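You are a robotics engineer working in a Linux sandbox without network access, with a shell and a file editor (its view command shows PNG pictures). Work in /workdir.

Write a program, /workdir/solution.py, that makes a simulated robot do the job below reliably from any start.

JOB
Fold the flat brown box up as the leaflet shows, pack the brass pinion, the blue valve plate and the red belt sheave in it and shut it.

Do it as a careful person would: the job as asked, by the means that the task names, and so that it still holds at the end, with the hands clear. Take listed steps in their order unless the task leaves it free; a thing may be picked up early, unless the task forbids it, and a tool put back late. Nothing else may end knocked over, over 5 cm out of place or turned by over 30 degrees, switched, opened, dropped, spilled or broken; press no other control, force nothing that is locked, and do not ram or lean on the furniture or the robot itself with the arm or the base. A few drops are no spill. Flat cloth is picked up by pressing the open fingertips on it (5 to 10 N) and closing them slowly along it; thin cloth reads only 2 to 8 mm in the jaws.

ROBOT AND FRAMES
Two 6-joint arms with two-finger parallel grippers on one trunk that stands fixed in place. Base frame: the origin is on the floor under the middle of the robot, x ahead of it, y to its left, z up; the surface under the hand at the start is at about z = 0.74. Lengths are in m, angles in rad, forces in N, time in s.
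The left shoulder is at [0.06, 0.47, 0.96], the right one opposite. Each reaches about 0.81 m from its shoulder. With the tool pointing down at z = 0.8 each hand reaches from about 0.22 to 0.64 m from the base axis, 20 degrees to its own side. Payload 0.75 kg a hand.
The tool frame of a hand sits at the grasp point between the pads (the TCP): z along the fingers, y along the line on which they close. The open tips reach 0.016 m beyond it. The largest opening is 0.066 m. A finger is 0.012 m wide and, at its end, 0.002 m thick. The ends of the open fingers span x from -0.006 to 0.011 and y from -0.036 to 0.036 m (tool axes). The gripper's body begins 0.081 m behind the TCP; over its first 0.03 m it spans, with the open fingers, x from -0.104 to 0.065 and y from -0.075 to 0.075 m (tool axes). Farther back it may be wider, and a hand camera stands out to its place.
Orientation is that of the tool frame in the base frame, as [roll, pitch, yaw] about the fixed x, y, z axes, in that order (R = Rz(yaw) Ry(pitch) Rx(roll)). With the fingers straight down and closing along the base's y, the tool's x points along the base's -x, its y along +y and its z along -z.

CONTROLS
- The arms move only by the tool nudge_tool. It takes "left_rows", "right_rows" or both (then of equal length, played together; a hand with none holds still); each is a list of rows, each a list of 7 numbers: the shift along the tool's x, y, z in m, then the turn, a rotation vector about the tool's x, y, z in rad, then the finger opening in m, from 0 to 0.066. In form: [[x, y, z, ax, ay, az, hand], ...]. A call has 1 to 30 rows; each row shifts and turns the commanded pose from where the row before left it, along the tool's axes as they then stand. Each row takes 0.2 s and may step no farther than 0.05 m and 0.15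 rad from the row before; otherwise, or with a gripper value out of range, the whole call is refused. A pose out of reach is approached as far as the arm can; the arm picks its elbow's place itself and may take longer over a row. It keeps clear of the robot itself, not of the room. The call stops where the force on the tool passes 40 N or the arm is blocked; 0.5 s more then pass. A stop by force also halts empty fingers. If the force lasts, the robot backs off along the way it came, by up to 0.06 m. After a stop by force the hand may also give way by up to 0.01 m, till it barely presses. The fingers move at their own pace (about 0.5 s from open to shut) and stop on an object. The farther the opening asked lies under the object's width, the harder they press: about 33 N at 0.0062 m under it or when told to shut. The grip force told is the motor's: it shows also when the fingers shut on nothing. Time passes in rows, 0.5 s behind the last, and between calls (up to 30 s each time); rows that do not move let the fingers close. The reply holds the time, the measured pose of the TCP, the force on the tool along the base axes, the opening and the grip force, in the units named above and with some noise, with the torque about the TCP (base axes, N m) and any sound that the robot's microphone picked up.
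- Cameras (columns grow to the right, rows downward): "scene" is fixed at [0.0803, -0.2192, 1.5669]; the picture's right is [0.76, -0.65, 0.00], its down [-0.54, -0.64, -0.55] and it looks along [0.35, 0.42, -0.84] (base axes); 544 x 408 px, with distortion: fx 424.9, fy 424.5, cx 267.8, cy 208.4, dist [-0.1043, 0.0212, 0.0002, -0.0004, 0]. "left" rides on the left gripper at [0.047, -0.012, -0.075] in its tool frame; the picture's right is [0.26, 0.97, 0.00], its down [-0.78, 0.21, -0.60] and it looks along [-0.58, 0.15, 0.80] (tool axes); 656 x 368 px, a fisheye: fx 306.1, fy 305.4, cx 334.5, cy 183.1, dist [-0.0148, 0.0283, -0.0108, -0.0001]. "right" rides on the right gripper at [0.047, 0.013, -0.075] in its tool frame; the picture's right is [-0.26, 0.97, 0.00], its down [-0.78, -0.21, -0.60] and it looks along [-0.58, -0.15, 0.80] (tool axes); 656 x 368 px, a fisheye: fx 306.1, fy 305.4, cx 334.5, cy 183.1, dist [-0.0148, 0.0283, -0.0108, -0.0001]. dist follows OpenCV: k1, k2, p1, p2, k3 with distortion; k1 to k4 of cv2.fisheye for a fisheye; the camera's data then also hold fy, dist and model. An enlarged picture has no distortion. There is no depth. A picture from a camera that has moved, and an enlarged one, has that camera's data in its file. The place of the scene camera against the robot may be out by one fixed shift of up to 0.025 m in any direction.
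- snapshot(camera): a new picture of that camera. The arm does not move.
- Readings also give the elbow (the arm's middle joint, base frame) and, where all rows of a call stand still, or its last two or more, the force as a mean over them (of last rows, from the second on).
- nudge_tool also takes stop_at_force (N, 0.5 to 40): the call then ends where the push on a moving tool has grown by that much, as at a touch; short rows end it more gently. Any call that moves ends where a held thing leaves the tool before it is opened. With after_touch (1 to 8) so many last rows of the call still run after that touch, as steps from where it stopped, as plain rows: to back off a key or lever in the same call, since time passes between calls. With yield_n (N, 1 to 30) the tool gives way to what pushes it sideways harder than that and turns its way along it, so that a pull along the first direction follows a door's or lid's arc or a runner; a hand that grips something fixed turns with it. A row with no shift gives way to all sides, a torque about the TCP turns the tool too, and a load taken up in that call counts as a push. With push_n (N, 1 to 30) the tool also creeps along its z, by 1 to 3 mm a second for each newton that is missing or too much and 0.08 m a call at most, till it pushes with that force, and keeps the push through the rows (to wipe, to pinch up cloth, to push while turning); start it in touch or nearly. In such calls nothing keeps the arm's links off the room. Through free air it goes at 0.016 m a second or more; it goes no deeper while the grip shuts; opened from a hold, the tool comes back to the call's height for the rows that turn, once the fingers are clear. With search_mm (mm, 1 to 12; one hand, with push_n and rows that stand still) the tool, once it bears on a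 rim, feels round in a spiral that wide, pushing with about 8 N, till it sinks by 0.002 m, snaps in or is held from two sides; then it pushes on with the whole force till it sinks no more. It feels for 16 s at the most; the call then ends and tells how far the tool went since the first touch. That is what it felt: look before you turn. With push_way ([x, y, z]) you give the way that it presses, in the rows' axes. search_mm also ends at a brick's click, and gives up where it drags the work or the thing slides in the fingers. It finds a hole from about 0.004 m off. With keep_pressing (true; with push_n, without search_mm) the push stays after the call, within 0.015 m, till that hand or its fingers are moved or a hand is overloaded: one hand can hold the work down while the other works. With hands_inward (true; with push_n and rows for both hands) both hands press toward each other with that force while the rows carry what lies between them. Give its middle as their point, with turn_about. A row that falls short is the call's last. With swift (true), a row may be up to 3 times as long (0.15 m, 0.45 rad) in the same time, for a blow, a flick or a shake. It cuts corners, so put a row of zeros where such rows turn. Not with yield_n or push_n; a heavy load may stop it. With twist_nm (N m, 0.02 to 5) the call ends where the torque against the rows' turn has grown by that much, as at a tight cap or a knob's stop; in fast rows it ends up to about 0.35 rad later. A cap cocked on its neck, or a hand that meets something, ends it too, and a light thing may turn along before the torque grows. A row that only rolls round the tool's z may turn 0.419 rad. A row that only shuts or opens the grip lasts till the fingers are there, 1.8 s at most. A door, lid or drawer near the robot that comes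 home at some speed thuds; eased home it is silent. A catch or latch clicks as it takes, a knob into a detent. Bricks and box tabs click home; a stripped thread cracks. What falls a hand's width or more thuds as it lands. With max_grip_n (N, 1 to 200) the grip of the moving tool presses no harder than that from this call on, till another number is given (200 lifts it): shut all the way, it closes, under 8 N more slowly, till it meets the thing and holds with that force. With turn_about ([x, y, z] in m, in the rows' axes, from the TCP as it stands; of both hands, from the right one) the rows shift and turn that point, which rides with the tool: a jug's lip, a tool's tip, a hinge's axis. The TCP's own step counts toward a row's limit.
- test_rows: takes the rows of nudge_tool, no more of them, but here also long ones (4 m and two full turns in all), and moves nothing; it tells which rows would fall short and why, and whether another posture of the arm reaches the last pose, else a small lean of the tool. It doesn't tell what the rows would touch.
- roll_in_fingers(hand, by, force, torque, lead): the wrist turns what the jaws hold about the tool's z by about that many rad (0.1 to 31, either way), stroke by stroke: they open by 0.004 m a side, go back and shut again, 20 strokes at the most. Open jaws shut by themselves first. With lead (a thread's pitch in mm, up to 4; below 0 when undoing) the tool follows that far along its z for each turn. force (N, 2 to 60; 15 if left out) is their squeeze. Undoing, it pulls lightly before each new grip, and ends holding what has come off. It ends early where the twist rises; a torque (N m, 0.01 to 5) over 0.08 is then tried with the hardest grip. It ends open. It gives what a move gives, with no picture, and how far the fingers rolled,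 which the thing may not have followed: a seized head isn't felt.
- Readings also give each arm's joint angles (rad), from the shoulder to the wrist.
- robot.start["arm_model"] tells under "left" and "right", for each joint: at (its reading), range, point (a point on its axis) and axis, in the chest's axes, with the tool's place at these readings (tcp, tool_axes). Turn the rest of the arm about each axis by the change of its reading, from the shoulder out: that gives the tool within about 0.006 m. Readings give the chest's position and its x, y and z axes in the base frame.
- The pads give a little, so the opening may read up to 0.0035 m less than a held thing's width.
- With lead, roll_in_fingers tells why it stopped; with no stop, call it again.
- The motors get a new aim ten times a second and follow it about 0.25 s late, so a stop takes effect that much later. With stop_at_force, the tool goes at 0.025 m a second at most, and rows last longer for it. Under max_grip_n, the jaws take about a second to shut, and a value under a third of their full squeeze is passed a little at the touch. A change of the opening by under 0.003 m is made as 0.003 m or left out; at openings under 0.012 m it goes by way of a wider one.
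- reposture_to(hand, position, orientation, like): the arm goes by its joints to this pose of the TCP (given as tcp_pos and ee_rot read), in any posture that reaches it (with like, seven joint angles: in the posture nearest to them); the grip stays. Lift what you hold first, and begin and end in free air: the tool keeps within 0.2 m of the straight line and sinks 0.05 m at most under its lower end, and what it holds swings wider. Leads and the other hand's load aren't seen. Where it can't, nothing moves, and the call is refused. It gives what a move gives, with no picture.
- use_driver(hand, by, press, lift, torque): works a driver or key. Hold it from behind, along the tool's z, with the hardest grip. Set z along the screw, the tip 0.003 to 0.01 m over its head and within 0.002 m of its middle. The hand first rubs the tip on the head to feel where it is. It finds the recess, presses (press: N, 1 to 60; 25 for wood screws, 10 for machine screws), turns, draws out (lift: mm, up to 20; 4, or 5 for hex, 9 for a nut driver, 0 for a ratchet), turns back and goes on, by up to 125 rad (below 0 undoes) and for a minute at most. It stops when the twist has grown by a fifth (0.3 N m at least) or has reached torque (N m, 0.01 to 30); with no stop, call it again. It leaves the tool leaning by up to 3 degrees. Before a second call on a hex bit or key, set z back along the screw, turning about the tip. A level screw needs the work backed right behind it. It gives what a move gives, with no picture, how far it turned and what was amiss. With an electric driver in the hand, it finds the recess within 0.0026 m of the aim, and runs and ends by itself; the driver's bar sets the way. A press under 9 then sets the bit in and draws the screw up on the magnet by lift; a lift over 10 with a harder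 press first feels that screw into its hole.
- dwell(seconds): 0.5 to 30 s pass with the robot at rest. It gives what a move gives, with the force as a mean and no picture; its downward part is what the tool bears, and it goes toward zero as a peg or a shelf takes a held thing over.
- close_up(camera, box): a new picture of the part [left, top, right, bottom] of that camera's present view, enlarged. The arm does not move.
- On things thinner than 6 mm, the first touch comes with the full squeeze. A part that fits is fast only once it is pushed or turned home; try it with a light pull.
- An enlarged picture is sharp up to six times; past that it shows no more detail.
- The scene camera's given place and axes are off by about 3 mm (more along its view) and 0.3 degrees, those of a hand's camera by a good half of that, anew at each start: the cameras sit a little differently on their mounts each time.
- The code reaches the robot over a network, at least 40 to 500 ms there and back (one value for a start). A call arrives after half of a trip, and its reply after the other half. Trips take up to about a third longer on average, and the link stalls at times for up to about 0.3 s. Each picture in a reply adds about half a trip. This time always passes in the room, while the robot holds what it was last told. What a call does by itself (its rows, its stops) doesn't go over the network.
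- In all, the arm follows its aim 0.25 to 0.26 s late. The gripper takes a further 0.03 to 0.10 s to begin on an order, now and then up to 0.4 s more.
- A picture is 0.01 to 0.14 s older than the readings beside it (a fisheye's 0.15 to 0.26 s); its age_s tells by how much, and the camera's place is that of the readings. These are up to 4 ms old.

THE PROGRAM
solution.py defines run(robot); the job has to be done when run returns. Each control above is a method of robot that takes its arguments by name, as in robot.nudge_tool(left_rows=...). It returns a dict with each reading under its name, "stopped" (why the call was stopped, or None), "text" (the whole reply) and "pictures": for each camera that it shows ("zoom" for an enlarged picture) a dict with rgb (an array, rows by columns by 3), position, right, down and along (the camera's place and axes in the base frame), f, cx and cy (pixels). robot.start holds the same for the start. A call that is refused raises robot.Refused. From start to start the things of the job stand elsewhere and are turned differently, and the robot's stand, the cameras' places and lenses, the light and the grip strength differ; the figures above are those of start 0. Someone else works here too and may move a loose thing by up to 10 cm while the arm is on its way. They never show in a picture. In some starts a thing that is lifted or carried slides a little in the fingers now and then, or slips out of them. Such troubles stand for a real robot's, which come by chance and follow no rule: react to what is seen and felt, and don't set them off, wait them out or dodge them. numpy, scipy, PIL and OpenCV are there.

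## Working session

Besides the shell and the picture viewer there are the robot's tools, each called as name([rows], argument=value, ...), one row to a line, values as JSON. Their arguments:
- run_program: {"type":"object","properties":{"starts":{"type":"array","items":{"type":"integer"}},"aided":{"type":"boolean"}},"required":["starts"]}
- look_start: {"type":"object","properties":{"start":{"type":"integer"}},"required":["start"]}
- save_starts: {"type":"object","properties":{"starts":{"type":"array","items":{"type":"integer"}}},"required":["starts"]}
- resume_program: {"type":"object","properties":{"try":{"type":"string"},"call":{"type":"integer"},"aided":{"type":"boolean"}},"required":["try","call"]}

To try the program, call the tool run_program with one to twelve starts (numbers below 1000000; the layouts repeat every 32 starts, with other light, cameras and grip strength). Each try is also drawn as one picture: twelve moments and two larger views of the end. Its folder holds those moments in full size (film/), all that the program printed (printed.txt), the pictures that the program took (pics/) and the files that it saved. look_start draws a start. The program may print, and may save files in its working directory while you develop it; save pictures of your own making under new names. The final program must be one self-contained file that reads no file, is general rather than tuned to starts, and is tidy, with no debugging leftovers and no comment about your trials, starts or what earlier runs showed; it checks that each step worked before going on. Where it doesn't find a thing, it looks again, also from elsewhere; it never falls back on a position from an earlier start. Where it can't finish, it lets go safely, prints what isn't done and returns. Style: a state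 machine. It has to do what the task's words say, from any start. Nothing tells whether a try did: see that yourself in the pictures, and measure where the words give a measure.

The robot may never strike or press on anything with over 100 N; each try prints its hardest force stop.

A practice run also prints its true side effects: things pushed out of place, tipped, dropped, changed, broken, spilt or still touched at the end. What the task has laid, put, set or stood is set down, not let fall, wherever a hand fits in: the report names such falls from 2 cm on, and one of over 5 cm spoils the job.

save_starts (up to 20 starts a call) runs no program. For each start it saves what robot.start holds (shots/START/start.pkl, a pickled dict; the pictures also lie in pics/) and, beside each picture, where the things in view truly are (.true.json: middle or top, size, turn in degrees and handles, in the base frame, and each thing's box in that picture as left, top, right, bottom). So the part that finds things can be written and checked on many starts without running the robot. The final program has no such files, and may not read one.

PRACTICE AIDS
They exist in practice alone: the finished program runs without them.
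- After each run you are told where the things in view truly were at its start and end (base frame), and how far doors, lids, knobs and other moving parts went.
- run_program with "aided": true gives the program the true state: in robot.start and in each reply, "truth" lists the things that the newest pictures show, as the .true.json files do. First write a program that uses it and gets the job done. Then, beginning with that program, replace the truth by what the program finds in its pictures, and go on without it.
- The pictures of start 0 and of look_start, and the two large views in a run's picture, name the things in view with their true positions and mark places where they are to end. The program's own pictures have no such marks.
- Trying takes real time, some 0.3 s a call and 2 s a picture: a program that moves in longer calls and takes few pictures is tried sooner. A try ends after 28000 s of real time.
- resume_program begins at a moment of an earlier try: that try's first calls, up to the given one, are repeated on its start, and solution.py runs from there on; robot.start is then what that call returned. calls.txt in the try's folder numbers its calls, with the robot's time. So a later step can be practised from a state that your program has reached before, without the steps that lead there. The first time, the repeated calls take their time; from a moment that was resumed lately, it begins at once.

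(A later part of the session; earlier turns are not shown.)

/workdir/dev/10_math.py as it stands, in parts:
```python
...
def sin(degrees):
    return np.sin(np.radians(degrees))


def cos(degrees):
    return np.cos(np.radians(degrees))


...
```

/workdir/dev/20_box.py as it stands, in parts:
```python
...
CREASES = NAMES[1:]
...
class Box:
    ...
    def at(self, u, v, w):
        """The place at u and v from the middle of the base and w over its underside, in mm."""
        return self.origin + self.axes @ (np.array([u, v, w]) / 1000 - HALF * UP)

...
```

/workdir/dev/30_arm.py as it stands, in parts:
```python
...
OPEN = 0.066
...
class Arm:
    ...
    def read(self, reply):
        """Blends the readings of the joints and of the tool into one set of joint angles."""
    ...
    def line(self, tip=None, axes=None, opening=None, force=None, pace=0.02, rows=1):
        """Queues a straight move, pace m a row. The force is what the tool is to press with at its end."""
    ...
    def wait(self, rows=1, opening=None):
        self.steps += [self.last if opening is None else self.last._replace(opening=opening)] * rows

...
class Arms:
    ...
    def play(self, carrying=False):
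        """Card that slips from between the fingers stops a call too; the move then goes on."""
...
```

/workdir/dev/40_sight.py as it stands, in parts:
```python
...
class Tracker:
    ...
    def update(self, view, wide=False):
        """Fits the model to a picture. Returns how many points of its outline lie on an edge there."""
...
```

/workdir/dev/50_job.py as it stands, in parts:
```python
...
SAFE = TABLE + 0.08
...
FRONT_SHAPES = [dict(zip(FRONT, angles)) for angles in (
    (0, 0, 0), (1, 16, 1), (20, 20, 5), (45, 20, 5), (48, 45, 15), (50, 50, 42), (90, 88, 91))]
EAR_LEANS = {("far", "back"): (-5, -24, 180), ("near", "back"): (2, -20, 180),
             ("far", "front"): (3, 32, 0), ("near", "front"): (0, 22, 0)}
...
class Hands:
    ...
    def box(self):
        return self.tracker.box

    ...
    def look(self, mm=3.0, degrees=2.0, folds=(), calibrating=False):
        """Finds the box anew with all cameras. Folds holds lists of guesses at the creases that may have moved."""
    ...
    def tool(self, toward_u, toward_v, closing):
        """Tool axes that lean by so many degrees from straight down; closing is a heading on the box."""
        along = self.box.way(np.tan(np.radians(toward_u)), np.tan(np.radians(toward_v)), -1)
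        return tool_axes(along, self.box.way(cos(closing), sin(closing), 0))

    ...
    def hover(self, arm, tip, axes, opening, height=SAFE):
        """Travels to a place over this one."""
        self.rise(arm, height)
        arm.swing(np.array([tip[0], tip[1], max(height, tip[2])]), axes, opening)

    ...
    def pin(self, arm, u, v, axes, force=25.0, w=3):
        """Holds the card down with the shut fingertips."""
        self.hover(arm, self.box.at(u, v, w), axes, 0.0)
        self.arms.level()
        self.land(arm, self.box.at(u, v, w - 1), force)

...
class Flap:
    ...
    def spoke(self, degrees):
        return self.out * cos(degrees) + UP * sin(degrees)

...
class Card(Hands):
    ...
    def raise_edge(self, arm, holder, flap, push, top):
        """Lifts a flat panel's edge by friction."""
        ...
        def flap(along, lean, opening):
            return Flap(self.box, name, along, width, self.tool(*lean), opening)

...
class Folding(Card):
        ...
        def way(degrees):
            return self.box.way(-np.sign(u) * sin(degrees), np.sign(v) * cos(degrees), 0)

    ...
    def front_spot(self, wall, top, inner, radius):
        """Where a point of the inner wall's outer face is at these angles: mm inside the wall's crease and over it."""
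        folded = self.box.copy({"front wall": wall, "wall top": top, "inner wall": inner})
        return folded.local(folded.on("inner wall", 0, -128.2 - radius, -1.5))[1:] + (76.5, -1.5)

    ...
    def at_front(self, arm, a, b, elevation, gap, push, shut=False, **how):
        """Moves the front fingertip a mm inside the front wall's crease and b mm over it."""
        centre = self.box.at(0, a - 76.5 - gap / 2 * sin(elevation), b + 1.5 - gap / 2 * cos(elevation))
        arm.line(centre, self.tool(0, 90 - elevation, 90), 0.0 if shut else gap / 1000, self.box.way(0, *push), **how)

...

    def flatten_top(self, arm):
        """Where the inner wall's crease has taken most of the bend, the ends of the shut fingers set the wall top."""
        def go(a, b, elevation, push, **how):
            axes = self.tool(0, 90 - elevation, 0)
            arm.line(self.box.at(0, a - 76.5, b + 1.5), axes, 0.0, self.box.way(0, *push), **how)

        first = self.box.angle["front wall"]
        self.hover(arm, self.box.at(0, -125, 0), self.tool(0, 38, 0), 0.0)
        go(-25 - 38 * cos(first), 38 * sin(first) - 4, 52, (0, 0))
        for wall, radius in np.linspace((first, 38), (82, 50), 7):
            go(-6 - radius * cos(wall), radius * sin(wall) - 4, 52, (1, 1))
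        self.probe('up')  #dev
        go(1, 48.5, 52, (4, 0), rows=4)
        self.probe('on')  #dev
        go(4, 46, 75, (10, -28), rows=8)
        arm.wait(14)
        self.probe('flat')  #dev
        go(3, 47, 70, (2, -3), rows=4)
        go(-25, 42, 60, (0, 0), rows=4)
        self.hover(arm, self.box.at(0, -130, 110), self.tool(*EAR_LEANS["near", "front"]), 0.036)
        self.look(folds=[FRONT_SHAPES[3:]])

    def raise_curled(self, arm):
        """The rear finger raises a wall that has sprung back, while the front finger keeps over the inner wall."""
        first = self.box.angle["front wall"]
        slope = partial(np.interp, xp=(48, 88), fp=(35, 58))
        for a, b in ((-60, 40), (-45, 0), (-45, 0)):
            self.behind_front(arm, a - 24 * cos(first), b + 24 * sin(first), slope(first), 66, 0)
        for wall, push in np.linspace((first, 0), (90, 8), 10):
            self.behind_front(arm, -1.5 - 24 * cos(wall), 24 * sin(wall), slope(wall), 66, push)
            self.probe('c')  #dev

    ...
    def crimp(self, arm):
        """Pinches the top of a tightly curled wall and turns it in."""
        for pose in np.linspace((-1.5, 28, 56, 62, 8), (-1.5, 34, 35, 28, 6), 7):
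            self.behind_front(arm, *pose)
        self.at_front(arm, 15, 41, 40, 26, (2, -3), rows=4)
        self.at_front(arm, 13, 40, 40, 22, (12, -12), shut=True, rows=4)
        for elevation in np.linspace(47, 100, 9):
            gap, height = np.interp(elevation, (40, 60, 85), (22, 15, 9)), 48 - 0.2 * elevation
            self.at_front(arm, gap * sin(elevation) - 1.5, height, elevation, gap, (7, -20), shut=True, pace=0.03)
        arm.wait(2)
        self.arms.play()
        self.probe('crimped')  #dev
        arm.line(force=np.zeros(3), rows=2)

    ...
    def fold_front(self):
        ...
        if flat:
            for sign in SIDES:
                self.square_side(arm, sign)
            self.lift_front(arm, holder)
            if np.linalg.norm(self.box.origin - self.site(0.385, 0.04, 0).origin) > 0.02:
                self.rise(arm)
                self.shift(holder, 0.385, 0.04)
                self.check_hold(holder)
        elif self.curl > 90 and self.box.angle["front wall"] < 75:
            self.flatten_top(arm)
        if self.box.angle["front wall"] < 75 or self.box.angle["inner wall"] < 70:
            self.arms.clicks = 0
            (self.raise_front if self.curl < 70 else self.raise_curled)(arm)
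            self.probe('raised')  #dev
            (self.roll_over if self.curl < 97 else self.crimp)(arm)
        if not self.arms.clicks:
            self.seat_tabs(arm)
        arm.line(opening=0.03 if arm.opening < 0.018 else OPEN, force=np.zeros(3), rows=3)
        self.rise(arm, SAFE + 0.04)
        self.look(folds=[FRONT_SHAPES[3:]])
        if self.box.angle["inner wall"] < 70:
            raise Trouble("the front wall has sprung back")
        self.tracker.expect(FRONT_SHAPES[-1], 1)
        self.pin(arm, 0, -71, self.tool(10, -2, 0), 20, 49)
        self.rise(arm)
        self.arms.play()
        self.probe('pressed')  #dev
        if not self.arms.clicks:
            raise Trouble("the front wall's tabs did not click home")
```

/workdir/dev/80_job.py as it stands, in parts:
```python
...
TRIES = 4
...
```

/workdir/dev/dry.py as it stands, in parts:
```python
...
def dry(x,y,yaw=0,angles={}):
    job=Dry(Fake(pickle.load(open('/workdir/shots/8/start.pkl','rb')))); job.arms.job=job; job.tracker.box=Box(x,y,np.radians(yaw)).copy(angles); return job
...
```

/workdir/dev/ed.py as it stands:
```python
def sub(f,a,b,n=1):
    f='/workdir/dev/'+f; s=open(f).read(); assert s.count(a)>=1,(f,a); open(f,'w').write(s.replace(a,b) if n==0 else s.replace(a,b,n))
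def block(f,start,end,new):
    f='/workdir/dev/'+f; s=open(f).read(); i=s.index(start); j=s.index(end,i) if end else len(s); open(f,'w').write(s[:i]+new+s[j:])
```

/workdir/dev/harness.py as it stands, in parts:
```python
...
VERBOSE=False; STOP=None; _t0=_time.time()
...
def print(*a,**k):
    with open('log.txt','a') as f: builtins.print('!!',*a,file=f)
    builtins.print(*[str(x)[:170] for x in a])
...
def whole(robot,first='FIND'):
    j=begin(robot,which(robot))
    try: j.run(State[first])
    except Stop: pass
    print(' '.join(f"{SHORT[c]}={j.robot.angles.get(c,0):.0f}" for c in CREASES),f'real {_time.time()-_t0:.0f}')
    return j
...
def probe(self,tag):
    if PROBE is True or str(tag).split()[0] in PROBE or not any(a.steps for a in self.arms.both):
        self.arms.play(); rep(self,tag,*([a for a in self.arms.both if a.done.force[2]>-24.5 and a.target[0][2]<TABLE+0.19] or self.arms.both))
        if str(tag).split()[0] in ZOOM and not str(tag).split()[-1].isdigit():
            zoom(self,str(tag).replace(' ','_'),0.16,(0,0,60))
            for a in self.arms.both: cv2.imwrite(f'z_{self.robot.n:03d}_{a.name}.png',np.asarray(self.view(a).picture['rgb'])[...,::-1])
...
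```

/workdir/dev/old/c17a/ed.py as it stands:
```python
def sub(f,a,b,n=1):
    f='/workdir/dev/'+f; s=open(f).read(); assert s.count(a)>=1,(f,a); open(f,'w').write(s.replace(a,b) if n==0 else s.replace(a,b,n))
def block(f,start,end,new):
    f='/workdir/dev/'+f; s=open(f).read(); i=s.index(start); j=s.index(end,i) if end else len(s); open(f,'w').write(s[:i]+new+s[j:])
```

```bash
cd /workdir; cp dev/old/c17a/50_job.py dev/50_job.py; cat > /tmp/t.py <<'E'
exec(open('/workdir/dev/dry.py').read())
A={c:90 for c in CREASES if 'side' in c or 'ear' in c}; A.update({'front wall':90,'wall top':60,'inner wall':120})
for b in (9,24):
  for el in (97,100,104,108):
    j=dry(0.385,0.04,0,A)
    import io,contextlib
    with contextlib.redirect_stdout(io.StringIO()):
        j.pin(j.left,0,38,j.tool(0,-30,180)); j.hover(j.right,j.box.at(0,-100,50),j.tool(0,10,90),0.02); j.at_front(j.right,8.5,b,90,10,(0,0)); j.arms.play()
    j.at_front(j.right,8.5,b,el,10,(0,0)); print(b,el,end=' '); j.arms.play()
E
python3 /tmp/t.py | cut -c1-80
```

```text
9 97                              n=  2 gap=10@1 l: body 30 L@0 q3 1.75 q5 0.52 
9 100                              n=  3 gap=6@2 l: body 30 L@0 q3 1.75 q5 0.52 
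9 104                              n=  4 gap=4@3 l: body 30 L@0 q3 1.75 q5 0.52 Traceback (most recent call last):
  File "/tmp/t.py", line 9, in <module>
    j.at_front(j.right,8.5,b,el,10,(0,0)); print(b,el,end=' '); j.arms.play()
    ~~~~~~~~~~^^^^^^^^^^^^^^^^^^^^^^^^^^^
  File "/workdir/dev/50_job.py", line 464, in at_front
    arm.line(centre, self.tool(0, 90 - elevation, 90), 0.0 if shut else gap / 1000, self.box.way(0, *push), **how)
    ~~~~~~~~^^^^^^^^^^^^^^^^^^^^^^^^^^^^^^^^^^^^^^^^^^^^^^^^^^^^^^^^^^^^^^^^^^^^^^^^^^^^^^^^^^^^^^^^^^^^^^^^^^^^^^
  File "/workdir/dev/30_arm.py", line 119, in line
    q = self.solve(start + (tip - start) * share, was @ rotation(turn * share), self.last.q)
  File "/workdir/dev/30_arm.py", line 68, in solve
    raise OutOfReach(f"the {self.name} arm meets a joint limit at {np.round(tip, 3)}")
OutOfReach: the right arm meets a joint limit at [ 0.385 -0.033  0.752]
```

```bash
cd /workdir; python3 - <<'E'
exec(open('dev/ed.py').read())
sub('50_job.py','''        self.at_front(arm, 15, 41, 40, 26, (2, -3), rows=4)
''','''        self.at_front(arm, 13, 43, 35, 28, (2, -4), rows=4)
        self.probe('on')  #dev
        self.at_front(arm, 14, 40, 35, 33, (1, -28), rows=5)
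        arm.wait(14)
        self.probe('flat')  #dev
        self.at_front(arm, 15, 41, 40, 26, (2, -3), rows=4)
        self.probe('off')  #dev
''')
E
dev/mk runs/138_start230/state_179_FRONT_WALL.pkl <<'E'
PROBE=['off','on','flat','raised']; TRIES=1; STOP='BACK_WALL'; VERBOSE=True
def run(robot): whole(robot,'FRONT_WALL')
E
```

```text
(no output)
```

resume_program(try="138_start230", call=179, aided=true)

```text
start 230: the program ran to its end; ended at 448 s after 24 calls; force stops 0; side effects: none; picture: runs/141_start230/film.png
truly, at the start (base frame, m): flat brown box middle [0.382, 0.317, 0.741], turned 2.0 degrees; brass pinion middle [0.418, 0.002, 0.749], turned 59.0 degrees; flat brown box inside top [0.382, 0.319, 0.743], turned 2.0 degrees; blue valve plate middle [0.515, 0.026, 0.749], turned 59.0 degrees; red belt sheave middle [0.465, -0.183, 0.749], turned -172.0 degrees; flat brown box right side middle [0.497, 0.321, 0.741], turned to 0.0 degrees (shut 90.0, open 0.0); flat brown box back wall middle [0.379, 0.417, 0.741], turned to -0.0 degrees (shut 90.0, open 0.0); flat brown box front wall middle [0.386, 0.218, 0.741], turned to -0.0 degrees (shut 90.0, open 0.0); flat brown box right back ear middle [0.493, 0.42, 0.741], turned to 0.0 degrees (shut 90.0, open 0.0); flat brown box wall top middle [0.387, 0.192, 0.741], turned to -0.0 degrees (shut 90.0, open 0.0); flat brown box left side middle [0.268, 0.313, 0.741], turned to 0.0 degrees (shut 90.0, open 0.0); flat brown box right front ear middle [0.5, 0.22, 0.741], turned to -0.0 degrees (shut 90.0, open 0.0); flat brown box inner wall middle [0.388, 0.167, 0.741], turned to 0.0 degrees (shut 90.0, open 0.0); flat brown box left back ear middle [0.265, 0.412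, 0.741], turned to 0.0 degrees (shut 90.0, open 0.0); flat brown box left front ear middle [0.272, 0.212, 0.741], turned to -0.0 degrees (shut 90.0, open 0.0); flat brown box lid middle [0.376, 0.511, 0.741], turned to 0.0 degrees (shut 90.0, open 0.0)
truly, at the end (base frame, m): flat brown box middle [0.384, 0.038, 0.742], turned -1.0 degrees; brass pinion middle [0.371, -0.233, 0.749], turned 44.0 degrees; flat brown box inside top [0.384, 0.04, 0.743], turned -1.0 degrees; blue valve plate middle [0.412, -0.31, 0.749], turned 25.0 degrees; red belt sheave middle [0.473, -0.233, 0.749], turned -179.0 degrees; flat brown box lid flap middle [0.386, 0.321, 0.742], turned to 0.0 degrees (shut 90.0, open 0.0); flat brown box wall top middle [0.383, -0.066, 0.781], turned to 33.4 degrees (shut 90.0, open 0.0); flat brown box lid middle [0.385, 0.232, 0.742], turned to -0.1 degrees (shut 90.0, open 0.0); flat brown box inner wall middle [0.383, -0.045, 0.791], turned to 74.3 degrees (shut 90.0, open 0.0); flat brown box left lid wing middle [0.281, 0.236, 0.742], turned to 0.1 degrees (shut 90.0, open 0.0); flat brown box front wall middle [0.383, -0.052, 0.759], turned to 52.4 degrees (shut 90.0, open 0.0); flat brown box right lid wing middle [0.489, 0.234, 0.742], turned to 0.1 degrees (shut 90.0, open 0.0); flat brown box left front ear middle [0.32, -0.035, 0.764], turned to 89.1 degrees (shut 90.0, open 0.0); flat brown box right front ear middle [0.446, -0.036, 0.764], turned to 89.2 degrees (shut 90.0, open 0.0); flat brown box back wall middle [0.384, 0.138, 0.742], turned to 0.0 degrees (shut 90.0, open 0.0); flat brown box left back ear middle [0.318, 0.112, 0.764], turned to 90.7 degrees (shut 90.0, open 0.0)
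truly, parts that move: flat brown box right side turns from 90 (shut) to 0 (open) degrees: 0 at the start, 0 to 91.1 on the way, 90.6 at the end; flat brown box back wall turns from 90 (shut) to 0 (open) degrees: -0 at the start, -0 to 0.1 on the way, 0 at the end; flat brown box front wall turns from 90 (shut) to 0 (open) degrees: -0 at the start, -0 to 90.6 on the way, 52.4 at the end; flat brown box right back ear turns from 90 (shut) to 0 (open) degrees: 0 at the start, 0 to 93.8 on the way, 93.8 at the end; flat brown box wall top turns from 90 (shut) to 0 (open) degrees: -0 at the start, -0 to 59.5 on the way, 33.4 at the end; flat brown box left side turns from 90 (shut) to 0 (open) degrees: 0 at the start, 0 to 91 on the way, 90.2 at the end; flat brown box right front ear turns from 90 (shut) to 0 (open) degrees: -0 at the start, -0 to 90.5 on the way, 89.2 at the end; flat brown box inner wall turns from 90 (shut) to 0 (open) degrees: 0 at the start, 0 to 120.5 on the way, 74.3 at the end
## call 179 FRONT_WALL real 1
look 184 [272, 99, 159] m0.01 t=390 d[1 1]1 @[0.383, 0.038]-1 IW=74/58(3)
   raised fS=90 nS=90 fFE=90 nFE=90 fBE=94 nBE=91 FW=91 WT=32 IW=74 @=[0.383, 0.038]-1 | r [0 -49 44] e[0 1 1] F[-7 -17  4] g66.1
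   on nFE=92 FW=88 WT=39 IW=87 | r [-3 -69 32] e[-3 2 -1] F[-1 -3 6] g28.5
   flat nFE=89 FW=83 WT=34 IW=102 | l [-1 38 5] e[-1 0 0] F[2 -1 27] g0.0 | r [-4 -70 22] e[-4 2 -6] F[4 7 22] g36.5
   off WT=30 IW=107 | r [-4 -69 25] e[-4 1 -7] F[0 -2 -7] g27.7
   crimped FW=91 WT=59 IW=120 | r [-3 -73 21] e[-3 1 -9] F[-5 -13 15] g9.9
   seated  | r [1 -72 12] e[1 1 2] F[-6 -8 6] g8.4
   pushed WT=51 IW=117 | r [1 -69 11] e[1 4 2] F[7 10 -2] g17.1
   pushed  | r [1 -69 10] e[1 4 0] F[8 12 -3] g17.5
   pushed IW=119 | r [-1 -70  9] e[-1 3 -1] F[8 10 -3] g16.3
look 198 [282, 99, 178] m0.01 t=436 d[0 2]1 @[0.384, 0.038]-1 WT=33/44 IW=74/55
Trying to roll the front wall over the ears: the front wall has sprung back
look 203 [332, 496, 427] m0.00 t=447 d[0 2]1 @[0.384, 0.038]-1 FW=52/58 WT=33/51(3) IW=74/51(3)
Not done: roll the front wall over the ears, raise the back wall, pack the three parts, fold the lid's far wing, fold the lid's near wing, fold the lid's flap, shut the l
fS=91 nS=90 fFE=89 nFE=89 fBE=94 nBE=91 FW=52 WT=33 IW=74 BW=0 L=-0 fW=0 nW=0 FL=0 real 93
```

```bash
cd /workdir; cp dev/old/c17a/50_job.py dev/50_job.py; python3 - <<'E'
exec(open('dev/ed.py').read())
sub('50_job.py','''    def raise_curled(self, arm):''','''    def flatten_top(self, arm):
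        """Sets the top of a tightly curled wall: one finger stands the wall up, the other's end presses its ridge."""
        axes, first = self.tool(19, 0, 18), self.box.angle["front wall"]

        def behind(wall, gap, depth):
            return self.box.at(-30, -78 - gap - 45 * cos(wall), 45 * sin(wall) - depth) + axes[:, 1] * OPEN / 2

        self.hover(arm, behind(first, 22, 5), axes, OPEN, SAFE + 0.02)
        arm.line(behind(first, 22, 5))
        for wall, push in np.linspace((first, 0), (90, 4), 8):
            arm.line(behind(wall, 8, 5), force=self.box.way(0, push, 0))
        self.probe('up')  #dev
        arm.line(behind(90, 12, 19), force=self.box.way(0, 2, -5), rows=4)
        self.probe('on')  #dev
        arm.line(force=self.box.way(0, 2, -28), rows=5)
        arm.wait(14)
        self.probe('flat')  #dev
        arm.line(behind(90, 10, 8), force=np.zeros(3), rows=4)
        arm.line(behind(first, 12, 5), rows=3)
        self.hover(arm, self.box.at(0, -130, 110), self.tool(*EAR_LEANS["near", "front"]), 0.036)
        self.look(folds=[FRONT_SHAPES[3:]])

    def raise_curled(self, arm):''')
sub('50_job.py','''        if self.box.angle["inner wall"] < 70:
            self.arms.clicks = 0
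''','''        elif self.curl > 90 and self.box.angle["front wall"] < 75:
            self.flatten_top(arm)
        if self.box.angle["front wall"] < 75 or self.box.angle["inner wall"] < 70:
            self.arms.clicks = 0
''')
E
dev/mk runs/138_start230/state_179_FRONT_WALL.pkl <<'E'
PROBE=['up','on','flat','raised']; TRIES=1; STOP='BACK_WALL'; VERBOSE=True
def run(robot): whole(robot,'FRONT_WALL')
E
```

```text
(no output)
```

resume_program(try="138_start230", call=179, aided=true)

```text
start 230: the program ran to its end; ended at 456 s after 28 calls; force stops 0; side effects: none; picture: runs/142_start230/film.png
truly, at the start (base frame, m): flat brown box middle [0.382, 0.317, 0.741], turned 2.0 degrees; brass pinion middle [0.418, 0.002, 0.749], turned 59.0 degrees; flat brown box inside top [0.382, 0.319, 0.743], turned 2.0 degrees; blue valve plate middle [0.515, 0.026, 0.749], turned 59.0 degrees; red belt sheave middle [0.465, -0.183, 0.749], turned -172.0 degrees; flat brown box right side middle [0.497, 0.321, 0.741], turned to 0.0 degrees (shut 90.0, open 0.0); flat brown box back wall middle [0.379, 0.417, 0.741], turned to -0.0 degrees (shut 90.0, open 0.0); flat brown box front wall middle [0.386, 0.218, 0.741], turned to -0.0 degrees (shut 90.0, open 0.0); flat brown box right back ear middle [0.493, 0.42, 0.741], turned to 0.0 degrees (shut 90.0, open 0.0); flat brown box wall top middle [0.387, 0.192, 0.741], turned to -0.0 degrees (shut 90.0, open 0.0); flat brown box left side middle [0.268, 0.313, 0.741], turned to 0.0 degrees (shut 90.0, open 0.0); flat brown box right front ear middle [0.5, 0.22, 0.741], turned to -0.0 degrees (shut 90.0, open 0.0); flat brown box inner wall middle [0.388, 0.167, 0.741], turned to 0.0 degrees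 (shut 90.0, open 0.0); flat brown box left back ear middle [0.265, 0.412, 0.741], turned to 0.0 degrees (shut 90.0, open 0.0); flat brown box left front ear middle [0.272, 0.212, 0.741], turned to -0.0 degrees (shut 90.0, open 0.0); flat brown box lid middle [0.376, 0.511, 0.741], turned to 0.0 degrees (shut 90.0, open 0.0)
truly, at the end (base frame, m): flat brown box middle [0.383, 0.038, 0.742], turned -1.0 degrees; brass pinion middle [0.371, -0.233, 0.749], turned 44.0 degrees; flat brown box inside top [0.383, 0.04, 0.743], turned -1.0 degrees; blue valve plate middle [0.412, -0.31, 0.749], turned 25.0 degrees; red belt sheave middle [0.473, -0.233, 0.749], turned -179.0 degrees; flat brown box lid flap middle [0.387, 0.321, 0.742], turned to 0.0 degrees (shut 90.0, open 0.0); flat brown box wall top middle [0.382, -0.066, 0.781], turned to 36.2 degrees (shut 90.0, open 0.0); flat brown box lid middle [0.386, 0.231, 0.742], turned to -0.0 degrees (shut 90.0, open 0.0); flat brown box inner wall middle [0.382, -0.045, 0.79], turned to 74.3 degrees (shut 90.0, open 0.0); flat brown box left lid wing middle [0.282, 0.236, 0.742], turned to 0.1 degrees (shut 90.0, open 0.0); flat brown box front wall middle [0.382, -0.052, 0.759], turned to 52.3 degrees (shut 90.0, open 0.0); flat brown box right lid wing middle [0.49, 0.233, 0.742], turned to 0.1 degrees (shut 90.0, open 0.0); flat brown box left front ear middle [0.319, -0.035, 0.764], turned to 88.9 degrees (shut 90.0, open 0.0); flat brown box right front ear middle [0.445, -0.036, 0.764], turned to 89.2 degrees (shut 90.0, open 0.0); flat brown box back wall middle [0.385, 0.137, 0.742], turned to 0.0 degrees (shut 90.0, open 0.0); flat brown box left back ear middle [0.318, 0.112, 0.764], turned to 90.7 degrees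 (shut 90.0, open 0.0)
truly, parts that move: flat brown box right side turns from 90 (shut) to 0 (open) degrees: 0 at the start, 0 to 90.5 on the way, 90.4 at the end; flat brown box back wall turns from 90 (shut) to 0 (open) degrees: -0 at the start, -0 to -0 on the way, 0 at the end; flat brown box front wall turns from 90 (shut) to 0 (open) degrees: -0 at the start, -0 to 90.6 on the way, 52.3 at the end; flat brown box right back ear turns from 90 (shut) to 0 (open) degrees: 0 at the start, 0 to 93.8 on the way, 93.8 at the end; flat brown box wall top turns from 90 (shut) to 0 (open) degrees: -0 at the start, -0 to 68.2 on the way, 36.2 at the end; flat brown box left side turns from 90 (shut) to 0 (open) degrees: 0 at the start, 0 to 90.2 on the way, 90 at the end; flat brown box right front ear turns from 90 (shut) to 0 (open) degrees: -0 at the start, -0 to 90.1 on the way, 89.2 at the end; flat brown box inner wall turns from 90 (shut) to 0 (open) degrees: 0 at the start, 0 to 119 on the way, 74.3 at the end
## call 179 FRONT_WALL real 1
look 184 [272, 99, 159] m0.01 t=390 d[1 1]1 @[0.383, 0.038]-1 IW=74/58(3)
   up fS=90 nS=90 fFE=90 nFE=90 fBE=94 nBE=91 FW=90 WT=32 IW=74 @=[0.383, 0.038]-1 | r [1 -72 53] e[2 3 3] F[-5 -13  2] g66.1
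   on  | r [0 -75 38] e[1 5 2] F[1 2 10] g66.1
   flat FW=86 WT=50 IW=100 | l [-1 37 5] e[-1 -1 0] F[2 -2 26] g0.0 | r [0 -77 35] e[0 2 -1] F[2 0 23] g66.1
look 191 [273, 97, 157] m0.01 t=407 d[1 1]1 @[0.383, 0.038]-1 WT=32/51(4) IW=74/51(4)
   raised FW=90 WT=32 IW=74 | r [0 -49 44] e[0 1 1] F[-6 -15  3] g66.1
   crimped WT=68 IW=112 | r [0 -72 31] e[0 1 1] F[-5 -14 23] g9.9
   seated WT=60 IW=119 | r [1 -72 12] e[1 1 2] F[-5 -7 4] g8.4
   pushed WT=56 IW=116 | r [-1 -71  9] e[-1 2 0] F[7 11 -4] g16.3
   pushed  | r [-1 -70  8] e[-1 3 -2] F[7 12 -4] g16.3
   pushed  | r [-1 -70  8] e[-1 3 -2] F[7 12 -5] g16.3
look 202 [285, 99, 182] m0.01 t=444 d[1 2]0 @[0.383, 0.038]-1 WT=36/44 IW=74/55
Trying to roll the front wall over the ears: the front wall has sprung back
look 207 [329, 494, 484] m0.00 t=455 d[1 2]0 @[0.383, 0.038]-1 nFE=89/85 WT=36/53(3)
Not done: roll the front wall over the ears, raise the back wall, pack the three parts, fold the lid's far wing, fold the lid's near wing, fold the lid's flap, shut the l
fS=90 nS=90 fFE=89 nFE=89 fBE=94 nBE=91 FW=52 WT=36 IW=74 BW=0 L=-0 fW=0 nW=0 FL=0 real 107
```

```bash
cd /workdir; python3 - <<'E'
exec(open('dev/ed.py').read())
sub('50_job.py','self.tool(19, 0, 18)','self.tool(19, 0, 11)')
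sub('50_job.py','behind(90, 12, 19), force=self.box.way(0, 2, -5)','behind(90, 9, 17), force=self.box.way(0, 3, -5)')
sub('50_job.py','self.box.way(0, 2, -28)','self.box.way(0, 4, -28)')
sub('50_job.py','behind(wall, 8, 5)','behind(wall, 6, 5)')
E
dev/mk runs/138_start230/state_179_FRONT_WALL.pkl <<'E'
PROBE=['up','on','flat','raised']; TRIES=1; STOP='BACK_WALL'; VERBOSE=True
def run(robot): whole(robot,'FRONT_WALL')
E
```

```text
(no output)
```

resume_program(try="138_start230", call=179, aided=true)

```text
start 230: the program ran to its end; ended at 456 s after 28 calls; force stops 0; side effects: none; picture: runs/143_start230/film.png
truly, at the start (base frame, m): flat brown box middle [0.382, 0.317, 0.741], turned 2.0 degrees; brass pinion middle [0.418, 0.002, 0.749], turned 59.0 degrees; flat brown box inside top [0.382, 0.319, 0.743], turned 2.0 degrees; blue valve plate middle [0.515, 0.026, 0.749], turned 59.0 degrees; red belt sheave middle [0.465, -0.183, 0.749], turned -172.0 degrees; flat brown box right side middle [0.497, 0.321, 0.741], turned to 0.0 degrees (shut 90.0, open 0.0); flat brown box back wall middle [0.379, 0.417, 0.741], turned to -0.0 degrees (shut 90.0, open 0.0); flat brown box front wall middle [0.386, 0.218, 0.741], turned to -0.0 degrees (shut 90.0, open 0.0); flat brown box right back ear middle [0.493, 0.42, 0.741], turned to 0.0 degrees (shut 90.0, open 0.0); flat brown box wall top middle [0.387, 0.192, 0.741], turned to -0.0 degrees (shut 90.0, open 0.0); flat brown box left side middle [0.268, 0.313, 0.741], turned to 0.0 degrees (shut 90.0, open 0.0); flat brown box right front ear middle [0.5, 0.22, 0.741], turned to -0.0 degrees (shut 90.0, open 0.0); flat brown box inner wall middle [0.388, 0.167, 0.741],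 turned to 0.0 degrees (shut 90.0, open 0.0); flat brown box left back ear middle [0.265, 0.412, 0.741], turned to 0.0 degrees (shut 90.0, open 0.0); flat brown box left front ear middle [0.272, 0.212, 0.741], turned to -0.0 degrees (shut 90.0, open 0.0); flat brown box lid middle [0.376, 0.511, 0.741], turned to 0.0 degrees (shut 90.0, open 0.0)
truly, at the end (base frame, m): flat brown box middle [0.384, 0.038, 0.742], turned -1.0 degrees; brass pinion middle [0.371, -0.233, 0.749], turned 44.0 degrees; flat brown box inside top [0.384, 0.04, 0.743], turned -1.0 degrees; blue valve plate middle [0.412, -0.31, 0.749], turned 25.0 degrees; red belt sheave middle [0.473, -0.233, 0.749], turned -179.0 degrees; flat brown box lid flap middle [0.387, 0.321, 0.742], turned to 0.0 degrees (shut 90.0, open 0.0); flat brown box wall top middle [0.382, -0.066, 0.781], turned to 36.3 degrees (shut 90.0, open 0.0); flat brown box lid middle [0.386, 0.232, 0.742], turned to -0.0 degrees (shut 90.0, open 0.0); flat brown box inner wall middle [0.383, -0.045, 0.79], turned to 74.3 degrees (shut 90.0, open 0.0); flat brown box left lid wing middle [0.282, 0.236, 0.742], turned to 0.1 degrees (shut 90.0, open 0.0); flat brown box front wall middle [0.382, -0.052, 0.759], turned to 52.4 degrees (shut 90.0, open 0.0); flat brown box right lid wing middle [0.49, 0.233, 0.742], turned to 0.1 degrees (shut 90.0, open 0.0); flat brown box left front ear middle [0.32, -0.035, 0.764], turned to 88.9 degrees (shut 90.0, open 0.0); flat brown box right front ear middle [0.445, -0.036, 0.764], turned to 89.0 degrees (shut 90.0, open 0.0); flat brown box back wall middle [0.385, 0.138, 0.742], turned to 0.0 degrees (shut 90.0, open 0.0); flat brown box left back ear middle [0.318, 0.112, 0.764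], turned to 90.7 degrees (shut 90.0, open 0.0)
truly, parts that move: flat brown box right side turns from 90 (shut) to 0 (open) degrees: 0 at the start, 0 to 90.5 on the way, 90.4 at the end; flat brown box back wall turns from 90 (shut) to 0 (open) degrees: -0 at the start, -0 to -0 on the way, 0 at the end; flat brown box front wall turns from 90 (shut) to 0 (open) degrees: -0 at the start, -0 to 90.6 on the way, 52.4 at the end; flat brown box right back ear turns from 90 (shut) to 0 (open) degrees: 0 at the start, 0 to 93.8 on the way, 93.8 at the end; flat brown box wall top turns from 90 (shut) to 0 (open) degrees: -0 at the start, -0 to 68 on the way, 36.3 at the end; flat brown box left side turns from 90 (shut) to 0 (open) degrees: 0 at the start, 0 to 90.2 on the way, 90 at the end; flat brown box right front ear turns from 90 (shut) to 0 (open) degrees: -0 at the start, -0 to 90.2 on the way, 89 at the end; flat brown box inner wall turns from 90 (shut) to 0 (open) degrees: 0 at the start, 0 to 118.9 on the way, 74.3 at the end
## call 179 FRONT_WALL real 1
look 184 [272, 99, 159] m0.01 t=390 d[1 1]1 @[0.383, 0.038]-1 IW=74/58(3)
   up fS=90 nS=90 fFE=90 nFE=90 fBE=94 nBE=91 FW=90 WT=32 IW=74 @=[0.383, 0.038]-1 | r [2 -77 52] e[1 1 2] F[-5 -14  1] g66.1
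   on  | r [2 -78 40] e[1 2 1] F[0 -2 11] g65.7
   flat WT=37 | l [-1 37 5] e[-1 -1 0] F[2 -1 26] g0.0 | r [1 -78 39] e[1 2 1] F[-2 -9 27] g66.1
look 191 [274, 98, 158] m0.01 t=406 d[1 1]1 @[0.383, 0.038]-1 WT=32/52(4) IW=74/52(4)
   raised WT=32 | r [0 -49 44] e[0 1 1] F[-7 -16  4] g66.1
   crimped WT=68 IW=112 | r [1 -72 32] e[1 1 2] F[-6 -16 23] g9.5
   seated WT=60 IW=119 | r [1 -72 11] e[1 1 1] F[-6 -6 5] g8.4
   pushed WT=56 IW=115 | r [0 -71  9] e[0 2 0] F[6 11 -4] g16.3
   pushed  | r [0 -71  8] e[0 2 -1] F[8 11 -4] g16.3
   pushed  | r [0 -71  7] e[0 2 -3] F[7 11 -5] g16.3
look 202 [270, 100, 185] m0.01 t=444 d[1 2]1 @[0.383, 0.038]-1 WT=36/44 IW=74/56
Trying to roll the front wall over the ears: the front wall has sprung back
look 207 [335, 488, 504] m0.00 t=454 d[0 2]1 @[0.384, 0.038]-1 nFE=89/85 FW=52/53 WT=36/53(3)
Not done: roll the front wall over the ears, raise the back wall, pack the three parts, fold the lid's far wing, fold the lid's near wing, fold the lid's flap, shut the l
fS=90 nS=90 fFE=89 nFE=89 fBE=94 nBE=91 FW=52 WT=36 IW=74 BW=0 L=-0 fW=0 nW=0 FL=0 real 109
```

```bash
cd /workdir; cp dev/old/c17a/50_job.py dev/50_job.py
dev/mk runs/138_start230/state_147_FRONT_WALL.pkl <<'E'
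PROBE=['pushed','lifted','ki','kinked','under','rf','raised','topped']; TRIES=1; STOP='BACK_WALL'; VERBOSE=True
def run(robot): whole(robot,'FRONT_WALL')
E
```

```text
(no output)
```

resume_program(try="138_start230", call=147, aided=true)

```text
start 230: the program ran to its end; ended at 377 s after 38 calls; force stops 0; side effects: sb box is still touched; picture: runs/144_start230/film.png
truly, at the start (base frame, m): flat brown box middle [0.382, 0.317, 0.741], turned 2.0 degrees; brass pinion middle [0.418, 0.002, 0.749], turned 59.0 degrees; flat brown box inside top [0.382, 0.319, 0.743], turned 2.0 degrees; blue valve plate middle [0.515, 0.026, 0.749], turned 59.0 degrees; red belt sheave middle [0.465, -0.183, 0.749], turned -172.0 degrees; flat brown box right side middle [0.497, 0.321, 0.741], turned to 0.0 degrees (shut 90.0, open 0.0); flat brown box back wall middle [0.379, 0.417, 0.741], turned to -0.0 degrees (shut 90.0, open 0.0); flat brown box front wall middle [0.386, 0.218, 0.741], turned to -0.0 degrees (shut 90.0, open 0.0); flat brown box right back ear middle [0.493, 0.42, 0.741], turned to 0.0 degrees (shut 90.0, open 0.0); flat brown box wall top middle [0.387, 0.192, 0.741], turned to -0.0 degrees (shut 90.0, open 0.0); flat brown box left side middle [0.268, 0.313, 0.741], turned to 0.0 degrees (shut 90.0, open 0.0); flat brown box right front ear middle [0.5, 0.22, 0.741], turned to -0.0 degrees (shut 90.0, open 0.0); flat brown box inner wall middle [0.388, 0.167, 0.741], turned to 0.0 degrees (shut 90.0, open 0.0); flat brown box left back ear middle [0.265, 0.412, 0.741], turned to 0.0 degrees (shut 90.0, open 0.0); flat brown box left front ear middle [0.272, 0.212, 0.741], turned to -0.0 degrees (shut 90.0, open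 0.0); flat brown box lid middle [0.376, 0.511, 0.741], turned to 0.0 degrees (shut 90.0, open 0.0)
truly, at the end (base frame, m): flat brown box middle [0.383, 0.037, 0.741], turned -1.0 degrees; brass pinion middle [0.371, -0.233, 0.749], turned 44.0 degrees; flat brown box inside top [0.383, 0.039, 0.743], turned -1.0 degrees; blue valve plate middle [0.412, -0.31, 0.749], turned 25.0 degrees; red belt sheave middle [0.473, -0.233, 0.749], turned -179.0 degrees; flat brown box wall top middle [0.382, -0.036, 0.786], turned to 91.0 degrees (shut 90.0, open 0.0); flat brown box back wall middle [0.384, 0.136, 0.742], turned to 0.0 degrees (shut 90.0, open 0.0); flat brown box right back ear middle [0.45, 0.108, 0.764], turned to 93.8 degrees (shut 90.0, open 0.0); flat brown box inner wall middle [0.382, -0.033, 0.764], turned to 88.1 degrees (shut 90.0, open 0.0); flat brown box front wall middle [0.382, -0.04, 0.764], turned to 89.4 degrees (shut 90.0, open 0.0); flat brown box left back ear middle [0.318, 0.111, 0.764], turned to 90.7 degrees (shut 90.0, open 0.0); flat brown box right front ear middle [0.445, -0.037, 0.764], turned to 89.6 degrees (shut 90.0, open 0.0); flat brown box right side middle [0.474, 0.036, 0.764], turned to 90.5 degrees (shut 90.0, open 0.0); flat brown box left side middle [0.291, 0.038, 0.764], turned to 90.1 degrees (shut 90.0, open 0.0); flat brown box lid middle [0.385, 0.23, 0.742], turned to -0.0 degrees (shut 90.0, open 0.0); flat brown box right lid wing middle [0.489, 0.232, 0.742], turned to 0.1 degrees (shut 90.0, open 0.0)
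truly, parts that move: flat brown box right side turns from 90 (shut) to 0 (open) degrees: 0 at the start, 0 to 152.2 on the way, 90.5 at the end; flat brown box back wall turns from 90 (shut) to 0 (open) degrees: -0 at the start, -0 to 0.1 on the way, 0 at the end; flat brown box front wall turns from 90 (shut) to 0 (open) degrees: -0 at the start, -0 to 90.6 on the way, 89.4 at the end; flat brown box right back ear turns from 90 (shut) to 0 (open) degrees: 0 at the start, -47.7 to 124.6 on the way, 93.8 at the end; flat brown box wall top turns from 90 (shut) to 0 (open) degrees: -0 at the start, -0.1 to 97.6 on the way, 91 at the end; flat brown box left side turns from 90 (shut) to 0 (open) degrees: 0 at the start, 0 to 151.5 on the way, 90.1 at the end; flat brown box right front ear turns from 90 (shut) to 0 (open) degrees: -0 at the start, -47.7 to 130.6 on the way, 89.6 at the end; flat brown box inner wall turns from 90 (shut) to 0 (open) degrees: 0 at the start, 0 to 99.9 on the way, 88.1 at the end
## call 147 FRONT_WALL real 301
   drag l -25 F[ 3. -5. 27.] z1
look 152 [326, 76, 101] m0.00 t=301 d[1 2]0 @[0.383, 0.036]-1
look 157 [327, 100, 147] m0.01 t=315 d[0 2]0 @[0.383, 0.036]-1 fS=91/91 nS=90/89
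   pushed fS=91 nS=90 fFE=90 nFE=92 fBE=94 nBE=91 @=[0.383, 0.036]-1 | r [-2 -140  9] e[-7 1 -1] F[-8 -23  9] g66.1
   lifted FW=2 WT=11 IW=11 | r [-2 -137  30] e[-6 3 0] F[-4 -17 -2] g66.1
   ki [ 3. 15. 11.] WT=13 IW=13 | r [-1 -135  32] e[-6 1 -3] F[-3 -16 -2] g66.1
   ki [ 3. 18. 12.] WT=17 IW=15 | r [-1 -133  37] e[-6 2 0] F[-2 -15 -1] g66.1
   ki [ 2. 21. 12.] FW=0 WT=26 | r [-1 -130  40] e[-6 4 1] F[-2 -14  0] g66.1
   ki [ 2. 24. 12.] WT=33 | r [-1 -125  45] e[-6 6 4] F[-3 -14  3] g66.1
   ki [ 2. 28. 13.] WT=38 | r [-1 -122  49] e[-6 8 5] F[-2 -12  4] g66.1
   ki [ 2. 31. 13.] WT=40 | r [-1 -121  50] e[-6 7 4] F[-4 -13  6] g66.1
   ki [ 1. 34. 13.] WT=44 | r [-1 -118  52] e[-6 8 5] F[-5 -15 10] g66.1
   ki [ 1. 37. 14.]  | r [-1 -118  52] e[-6 6 3] F[-6 -15 10] g66.1
   ki [ 1. 40. 14.]  | r [-1 -117  52] e[-6 5 1] F[-5 -14  9] g66.1
   kinked  | r [-1 -117  52] e[-6 5 1] F[-5 -14  9] g66.1
look 173 [319, 99, 130] m0.00 t=336 d[0 1]0 @[0.383, 0.037]-1 WT=22/23(3) IW=4/2
   under WT=20 IW=4 | r [-4 -167  5] e[-4 1 0] F[-9 -12  6] g0.0
   rf FW=68 WT=85 IW=15 | r [-4 -87 35] e[-4 1 -4] F[-3 -6 5] g65.7
   raised FW=91 WT=51 IW=7 | r [-4 -68 47] e[-4 1 1] F[-1 -4 5] g30.0
   topped FW=89 WT=98 IW=13 | r [-3 -69 36] e[-3 -2 -2] F[-6 -7 10] g23.2
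   HEARD 179 click, click
   seated nFE=90 WT=81 IW=100 | r [3 -73 15] e[3 0 4] F[-7 -10 11] g8.7
   pushed IW=98 | r [0 -74  7] e[0 -1 -2] F[6 10 -5] g16.3
look 184 [259, 97, 141] m0.01 t=369 d[0 2]1 @[0.383, 0.037]-1 nFE=90/90 FW=89/89 WT=81/81(5) IW=98/91(6)
   pressed WT=91 IW=88 | r [1 -71 78] e[1 0 -2] F[1 1 -5] g0.0
## call 185 BACK_WALL real 417
fS=90 nS=90 fFE=90 nFE=90 fBE=94 nBE=91 FW=89 WT=91 IW=88 BW=0 L=-0 fW=0 nW=0 FL=0 real 417
```

```bash
cd /workdir; python3 - <<'E'
exec(open('dev/ed.py').read())
block('50_job.py','''        self.raise_edge(arm, holder, flap, 14, 12)''','''        arm.wait(3)
        self.probe('kinked')''','''        self.raise_edge(arm, holder, flap, 14, 3)
        for *angles, push in np.r_[np.linspace((3, 3, 2, 10), (13, 11, 10, 7), 10),
                                   np.linspace((12, 14, 12, 8), (6, 40, 13, 9), 9)]:
            a, b = self.front_spot(*angles, 44.3)
            arm.line(self.box.at(0, a - 76.5, b + 0.5) - flap.finger, force=-push * flap.spoke(sum(angles) - 24))
            self.probe(f'ki {np.round(angles)}')  #dev
''')
E
dev/mk runs/138_start230/state_147_FRONT_WALL.pkl <<'E'
PROBE=['pushed','lifted','ki','kinked','under','rf','raised','topped']; TRIES=1; STOP='BACK_WALL'; VERBOSE=True
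def run(robot): whole(robot,'FRONT_WALL')
E
```

```text
(no output)
```

resume_program(try="138_start230", call=147, aided=true)

```text
start 230: the program ran to its end; ended at 474 s after 145 calls; force stops 0; side effects: none; picture: runs/145_start230/film.png
truly, at the start (base frame, m): flat brown box middle [0.382, 0.317, 0.741], turned 2.0 degrees; brass pinion middle [0.418, 0.002, 0.749], turned 59.0 degrees; flat brown box inside top [0.382, 0.319, 0.743], turned 2.0 degrees; blue valve plate middle [0.515, 0.026, 0.749], turned 59.0 degrees; red belt sheave middle [0.465, -0.183, 0.749], turned -172.0 degrees; flat brown box right side middle [0.497, 0.321, 0.741], turned to 0.0 degrees (shut 90.0, open 0.0); flat brown box back wall middle [0.379, 0.417, 0.741], turned to -0.0 degrees (shut 90.0, open 0.0); flat brown box front wall middle [0.386, 0.218, 0.741], turned to -0.0 degrees (shut 90.0, open 0.0); flat brown box right back ear middle [0.493, 0.42, 0.741], turned to 0.0 degrees (shut 90.0, open 0.0); flat brown box wall top middle [0.387, 0.192, 0.741], turned to -0.0 degrees (shut 90.0, open 0.0); flat brown box left side middle [0.268, 0.313, 0.741], turned to 0.0 degrees (shut 90.0, open 0.0); flat brown box right front ear middle [0.5, 0.22, 0.741], turned to -0.0 degrees (shut 90.0, open 0.0); flat brown box inner wall middle [0.388, 0.167, 0.741], turned to 0.0 degrees (shut 90.0, open 0.0); flat brown box left back ear middle [0.265, 0.412, 0.741], turned to 0.0 degrees (shut 90.0, open 0.0); flat brown box left front ear middle [0.272, 0.212, 0.741], turned to -0.0 degrees (shut 90.0, open 0.0); flat brown box lid middle [0.376, 0.511, 0.741], turned to 0.0 degrees (shut 90.0, open 0.0)
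truly, at the end (base frame, m): flat brown box middle [0.383, 0.034, 0.742], turned 0.0 degrees; brass pinion middle [0.371, -0.233, 0.749], turned 44.0 degrees; flat brown box inside top [0.383, 0.035, 0.743], turned 0.0 degrees; blue valve plate middle [0.412, -0.31, 0.749], turned 25.0 degrees; red belt sheave middle [0.473, -0.233, 0.749], turned -179.0 degrees; flat brown box lid flap middle [0.381, 0.317, 0.742], turned to 0.0 degrees (shut 90.0, open 0.0); flat brown box inner wall middle [0.384, -0.115, 0.751], turned to -0.7 degrees (shut 90.0, open 0.0); flat brown box lid middle [0.381, 0.227, 0.742], turned to -0.0 degrees (shut 90.0, open 0.0); flat brown box wall top middle [0.383, -0.091, 0.743], turned to 17.8 degrees (shut 90.0, open 0.0); flat brown box left lid wing middle [0.277, 0.229, 0.742], turned to 0.1 degrees (shut 90.0, open 0.0); flat brown box right lid wing middle [0.485, 0.231, 0.742], turned to 0.1 degrees (shut 90.0, open 0.0); flat brown box front wall middle [0.383, -0.066, 0.742], turned to 0.4 degrees (shut 90.0, open 0.0); flat brown box left front ear middle [0.32, -0.039, 0.764], turned to 92.3 degrees (shut 90.0, open 0.0); flat brown box right front ear middle [0.446, -0.039, 0.764], turned to 90.2 degrees (shut 90.0, open 0.0); flat brown box back wall middle [0.382, 0.133, 0.742], turned to 0.0 degrees (shut 90.0, open 0.0); flat brown box left back ear middle [0.316, 0.106, 0.764], turned to 90.7 degrees (shut 90.0, open 0.0)
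truly, parts that move: flat brown box right side turns from 90 (shut) to 0 (open) degrees: 0 at the start, 0 to 90.6 on the way, 90.5 at the end; flat brown box back wall turns from 90 (shut) to 0 (open) degrees: -0 at the start, -0 to 0.1 on the way, 0 at the end; flat brown box front wall turns from 90 (shut) to 0 (open) degrees: -0 at the start, -0 to 13 on the way, 0.4 at the end; flat brown box right back ear turns from 90 (shut) to 0 (open) degrees: 0 at the start, 0 to 93.9 on the way, 93.8 at the end; flat brown box wall top turns from 90 (shut) to 0 (open) degrees: -0 at the start, -0.3 to 42.1 on the way, 17.8 at the end; flat brown box left side turns from 90 (shut) to 0 (open) degrees: 0 at the start, 0 to 90.2 on the way, 90.2 at the end; flat brown box right front ear turns from 90 (shut) to 0 (open) degrees: -0 at the start, -0 to 90.4 on the way, 90.2 at the end; flat brown box inner wall turns from 90 (shut) to 0 (open) degrees: 0 at the start, -0.7 to 14.4 on the way, -0.7 at the end
] F[-3 -5 1] g66.1
   ki [ 8. 30. 13.]  | r [-6 -110  55] e[-11 14  1] F[-5 -6 2] g66.1
   ki [ 8. 34. 13.]  | r [-7 -109  55] e[-12 13  0] F[-4 -6 2] g66.1
   ki [ 7. 37. 13.]  | r [-7 -108  55] e[-12 13 -1] F[-4 -5 1] g66.1
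   ki [ 6. 40. 13.]  | r [-7 -107  55] e[-12 12 -1] F[-5 -6 1] g66.1
   kinked  | r [-8 -107  56] e[-12 12 -1] F[-5 -6 1] g66.1
look 261 [324, 96, 136] m0.01 t=433 d[0 1]1 @[0.382, 0.034]0
   pushed  | r [ 2 -140  9] e[-3 1 -1] F[-7 -21 10] g66.1
   lifted FW=2 | r [ 1 -140  11] e[-3 1 -4] F[3 -13 -6] g66.1
   ki [3. 3. 2.] WT=3 IW=2 | r [ 2 -140  19] e[-3 1 1] F[1 -8 -5] g66.1
   ki [4. 4. 3.] FW=4 | r [ 2 -139  20] e[-3 1 -1] F[-2 -10 -5] g66.1
   ki [5. 5. 4.] IW=4 | r [ 2 -139  22] e[-3 1 -2] F[-2 -11 -5] g66.1
   ki [6. 6. 5.] WT=7 IW=6 | r [ 2 -138  27] e[-2 1 -1] F[0 -8 -4] g66.1
   ki [7. 7. 6.] FW=6 | r [ 2 -138  30] e[-2 1 -1] F[-2 -9 -4] g66.1
   ki [9. 7. 6.] FW=8 | r [ 3 -136  34] e[-2 1 -1] F[-1 -10 -5] g66.1
   ki [10.  8.  7.] WT=9 IW=8 | r [ 3 -136  37] e[-2 1 0] F[-2 -9 -4] g66.1
   ki [11.  9.  8.] FW=10 | r [ 3 -135  40] e[-2 1 -1] F[-1 -9 -3] g66.1
   ki [12. 10.  9.]  | r [ 3 -133  43] e[-2 1 -1] F[0 -8 -4] g66.1
   ki [13. 11. 10.] FW=12 WT=11 IW=10 | r [ 3 -132  45] e[-2 1 -1] F[0 -8 -4] g66.1
   ki [12. 14. 12.] IW=12 | r [ 3 -131  47] e[-2 0 -1] F[-1 -10 -3] g66.1
   ki [11. 17. 12.] WT=14 | r [ 3 -129  49] e[-2 1 -1] F[-3 -10 -2] g66.1
   ki [10. 20. 12.]  | r [ 3 -129  49] e[-2 0 -2] F[-1 -10  1] g66.1
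   ki [10. 24. 12.]  | r [ 3 -128  50] e[-2 -1 -2] F[-5 -13  1] g66.1
   ki [ 9. 27. 12.] IW=14 | r [ 3 -128  51] e[-2 -2 -2] F[-6 -14  3] g66.1
   ki [ 8. 30. 13.]  | r [ 3 -128  51] e[-2 -4 -3] F[-7 -15  5] g66.1
   ki [ 8. 34. 13.] FW=9 WT=24 | r [ 3 -126  51] e[-2 -3 -4] F[-6 -15  5] g66.1
   ki [ 7. 37. 13.] FW=5 WT=36 | r [ 3 -120  53] e[-2 0 -3] F[-5 -13  5] g66.1
   ki [ 6. 40. 13.] WT=40 | r [ 3 -118  54] e[-2 0 -3] F[-4 -12  4] g66.1
   kinked WT=42 | r [ 3 -118  55] e[-2 1 -2] F[-5 -11  4] g66.1
look 287 [311, 94, 125] m0.01 t=462 d[0 2]1 @[0.382, 0.034]0 WT=18/17(3)
Trying to roll the front wall over the ears: the front wall's edge does not come up
look 292 [350, 424, 359] m0.00 t=473 d[0 3]1 @[0.383, 0.034]0 FW=0/4 WT=18/11(4) IW=-1/-3(4)
Not done: roll the front wall over the ears, raise the back wall, pack the three parts, fold the lid's far wing, fold the lid's near wing, fold the lid's flap, shut the l
fS=90 nS=90 fFE=90 nFE=92 fBE=94 nBE=91 FW=0 WT=18 IW=-1 BW=0 L=-0 fW=0 nW=0 FL=0 real 229
```

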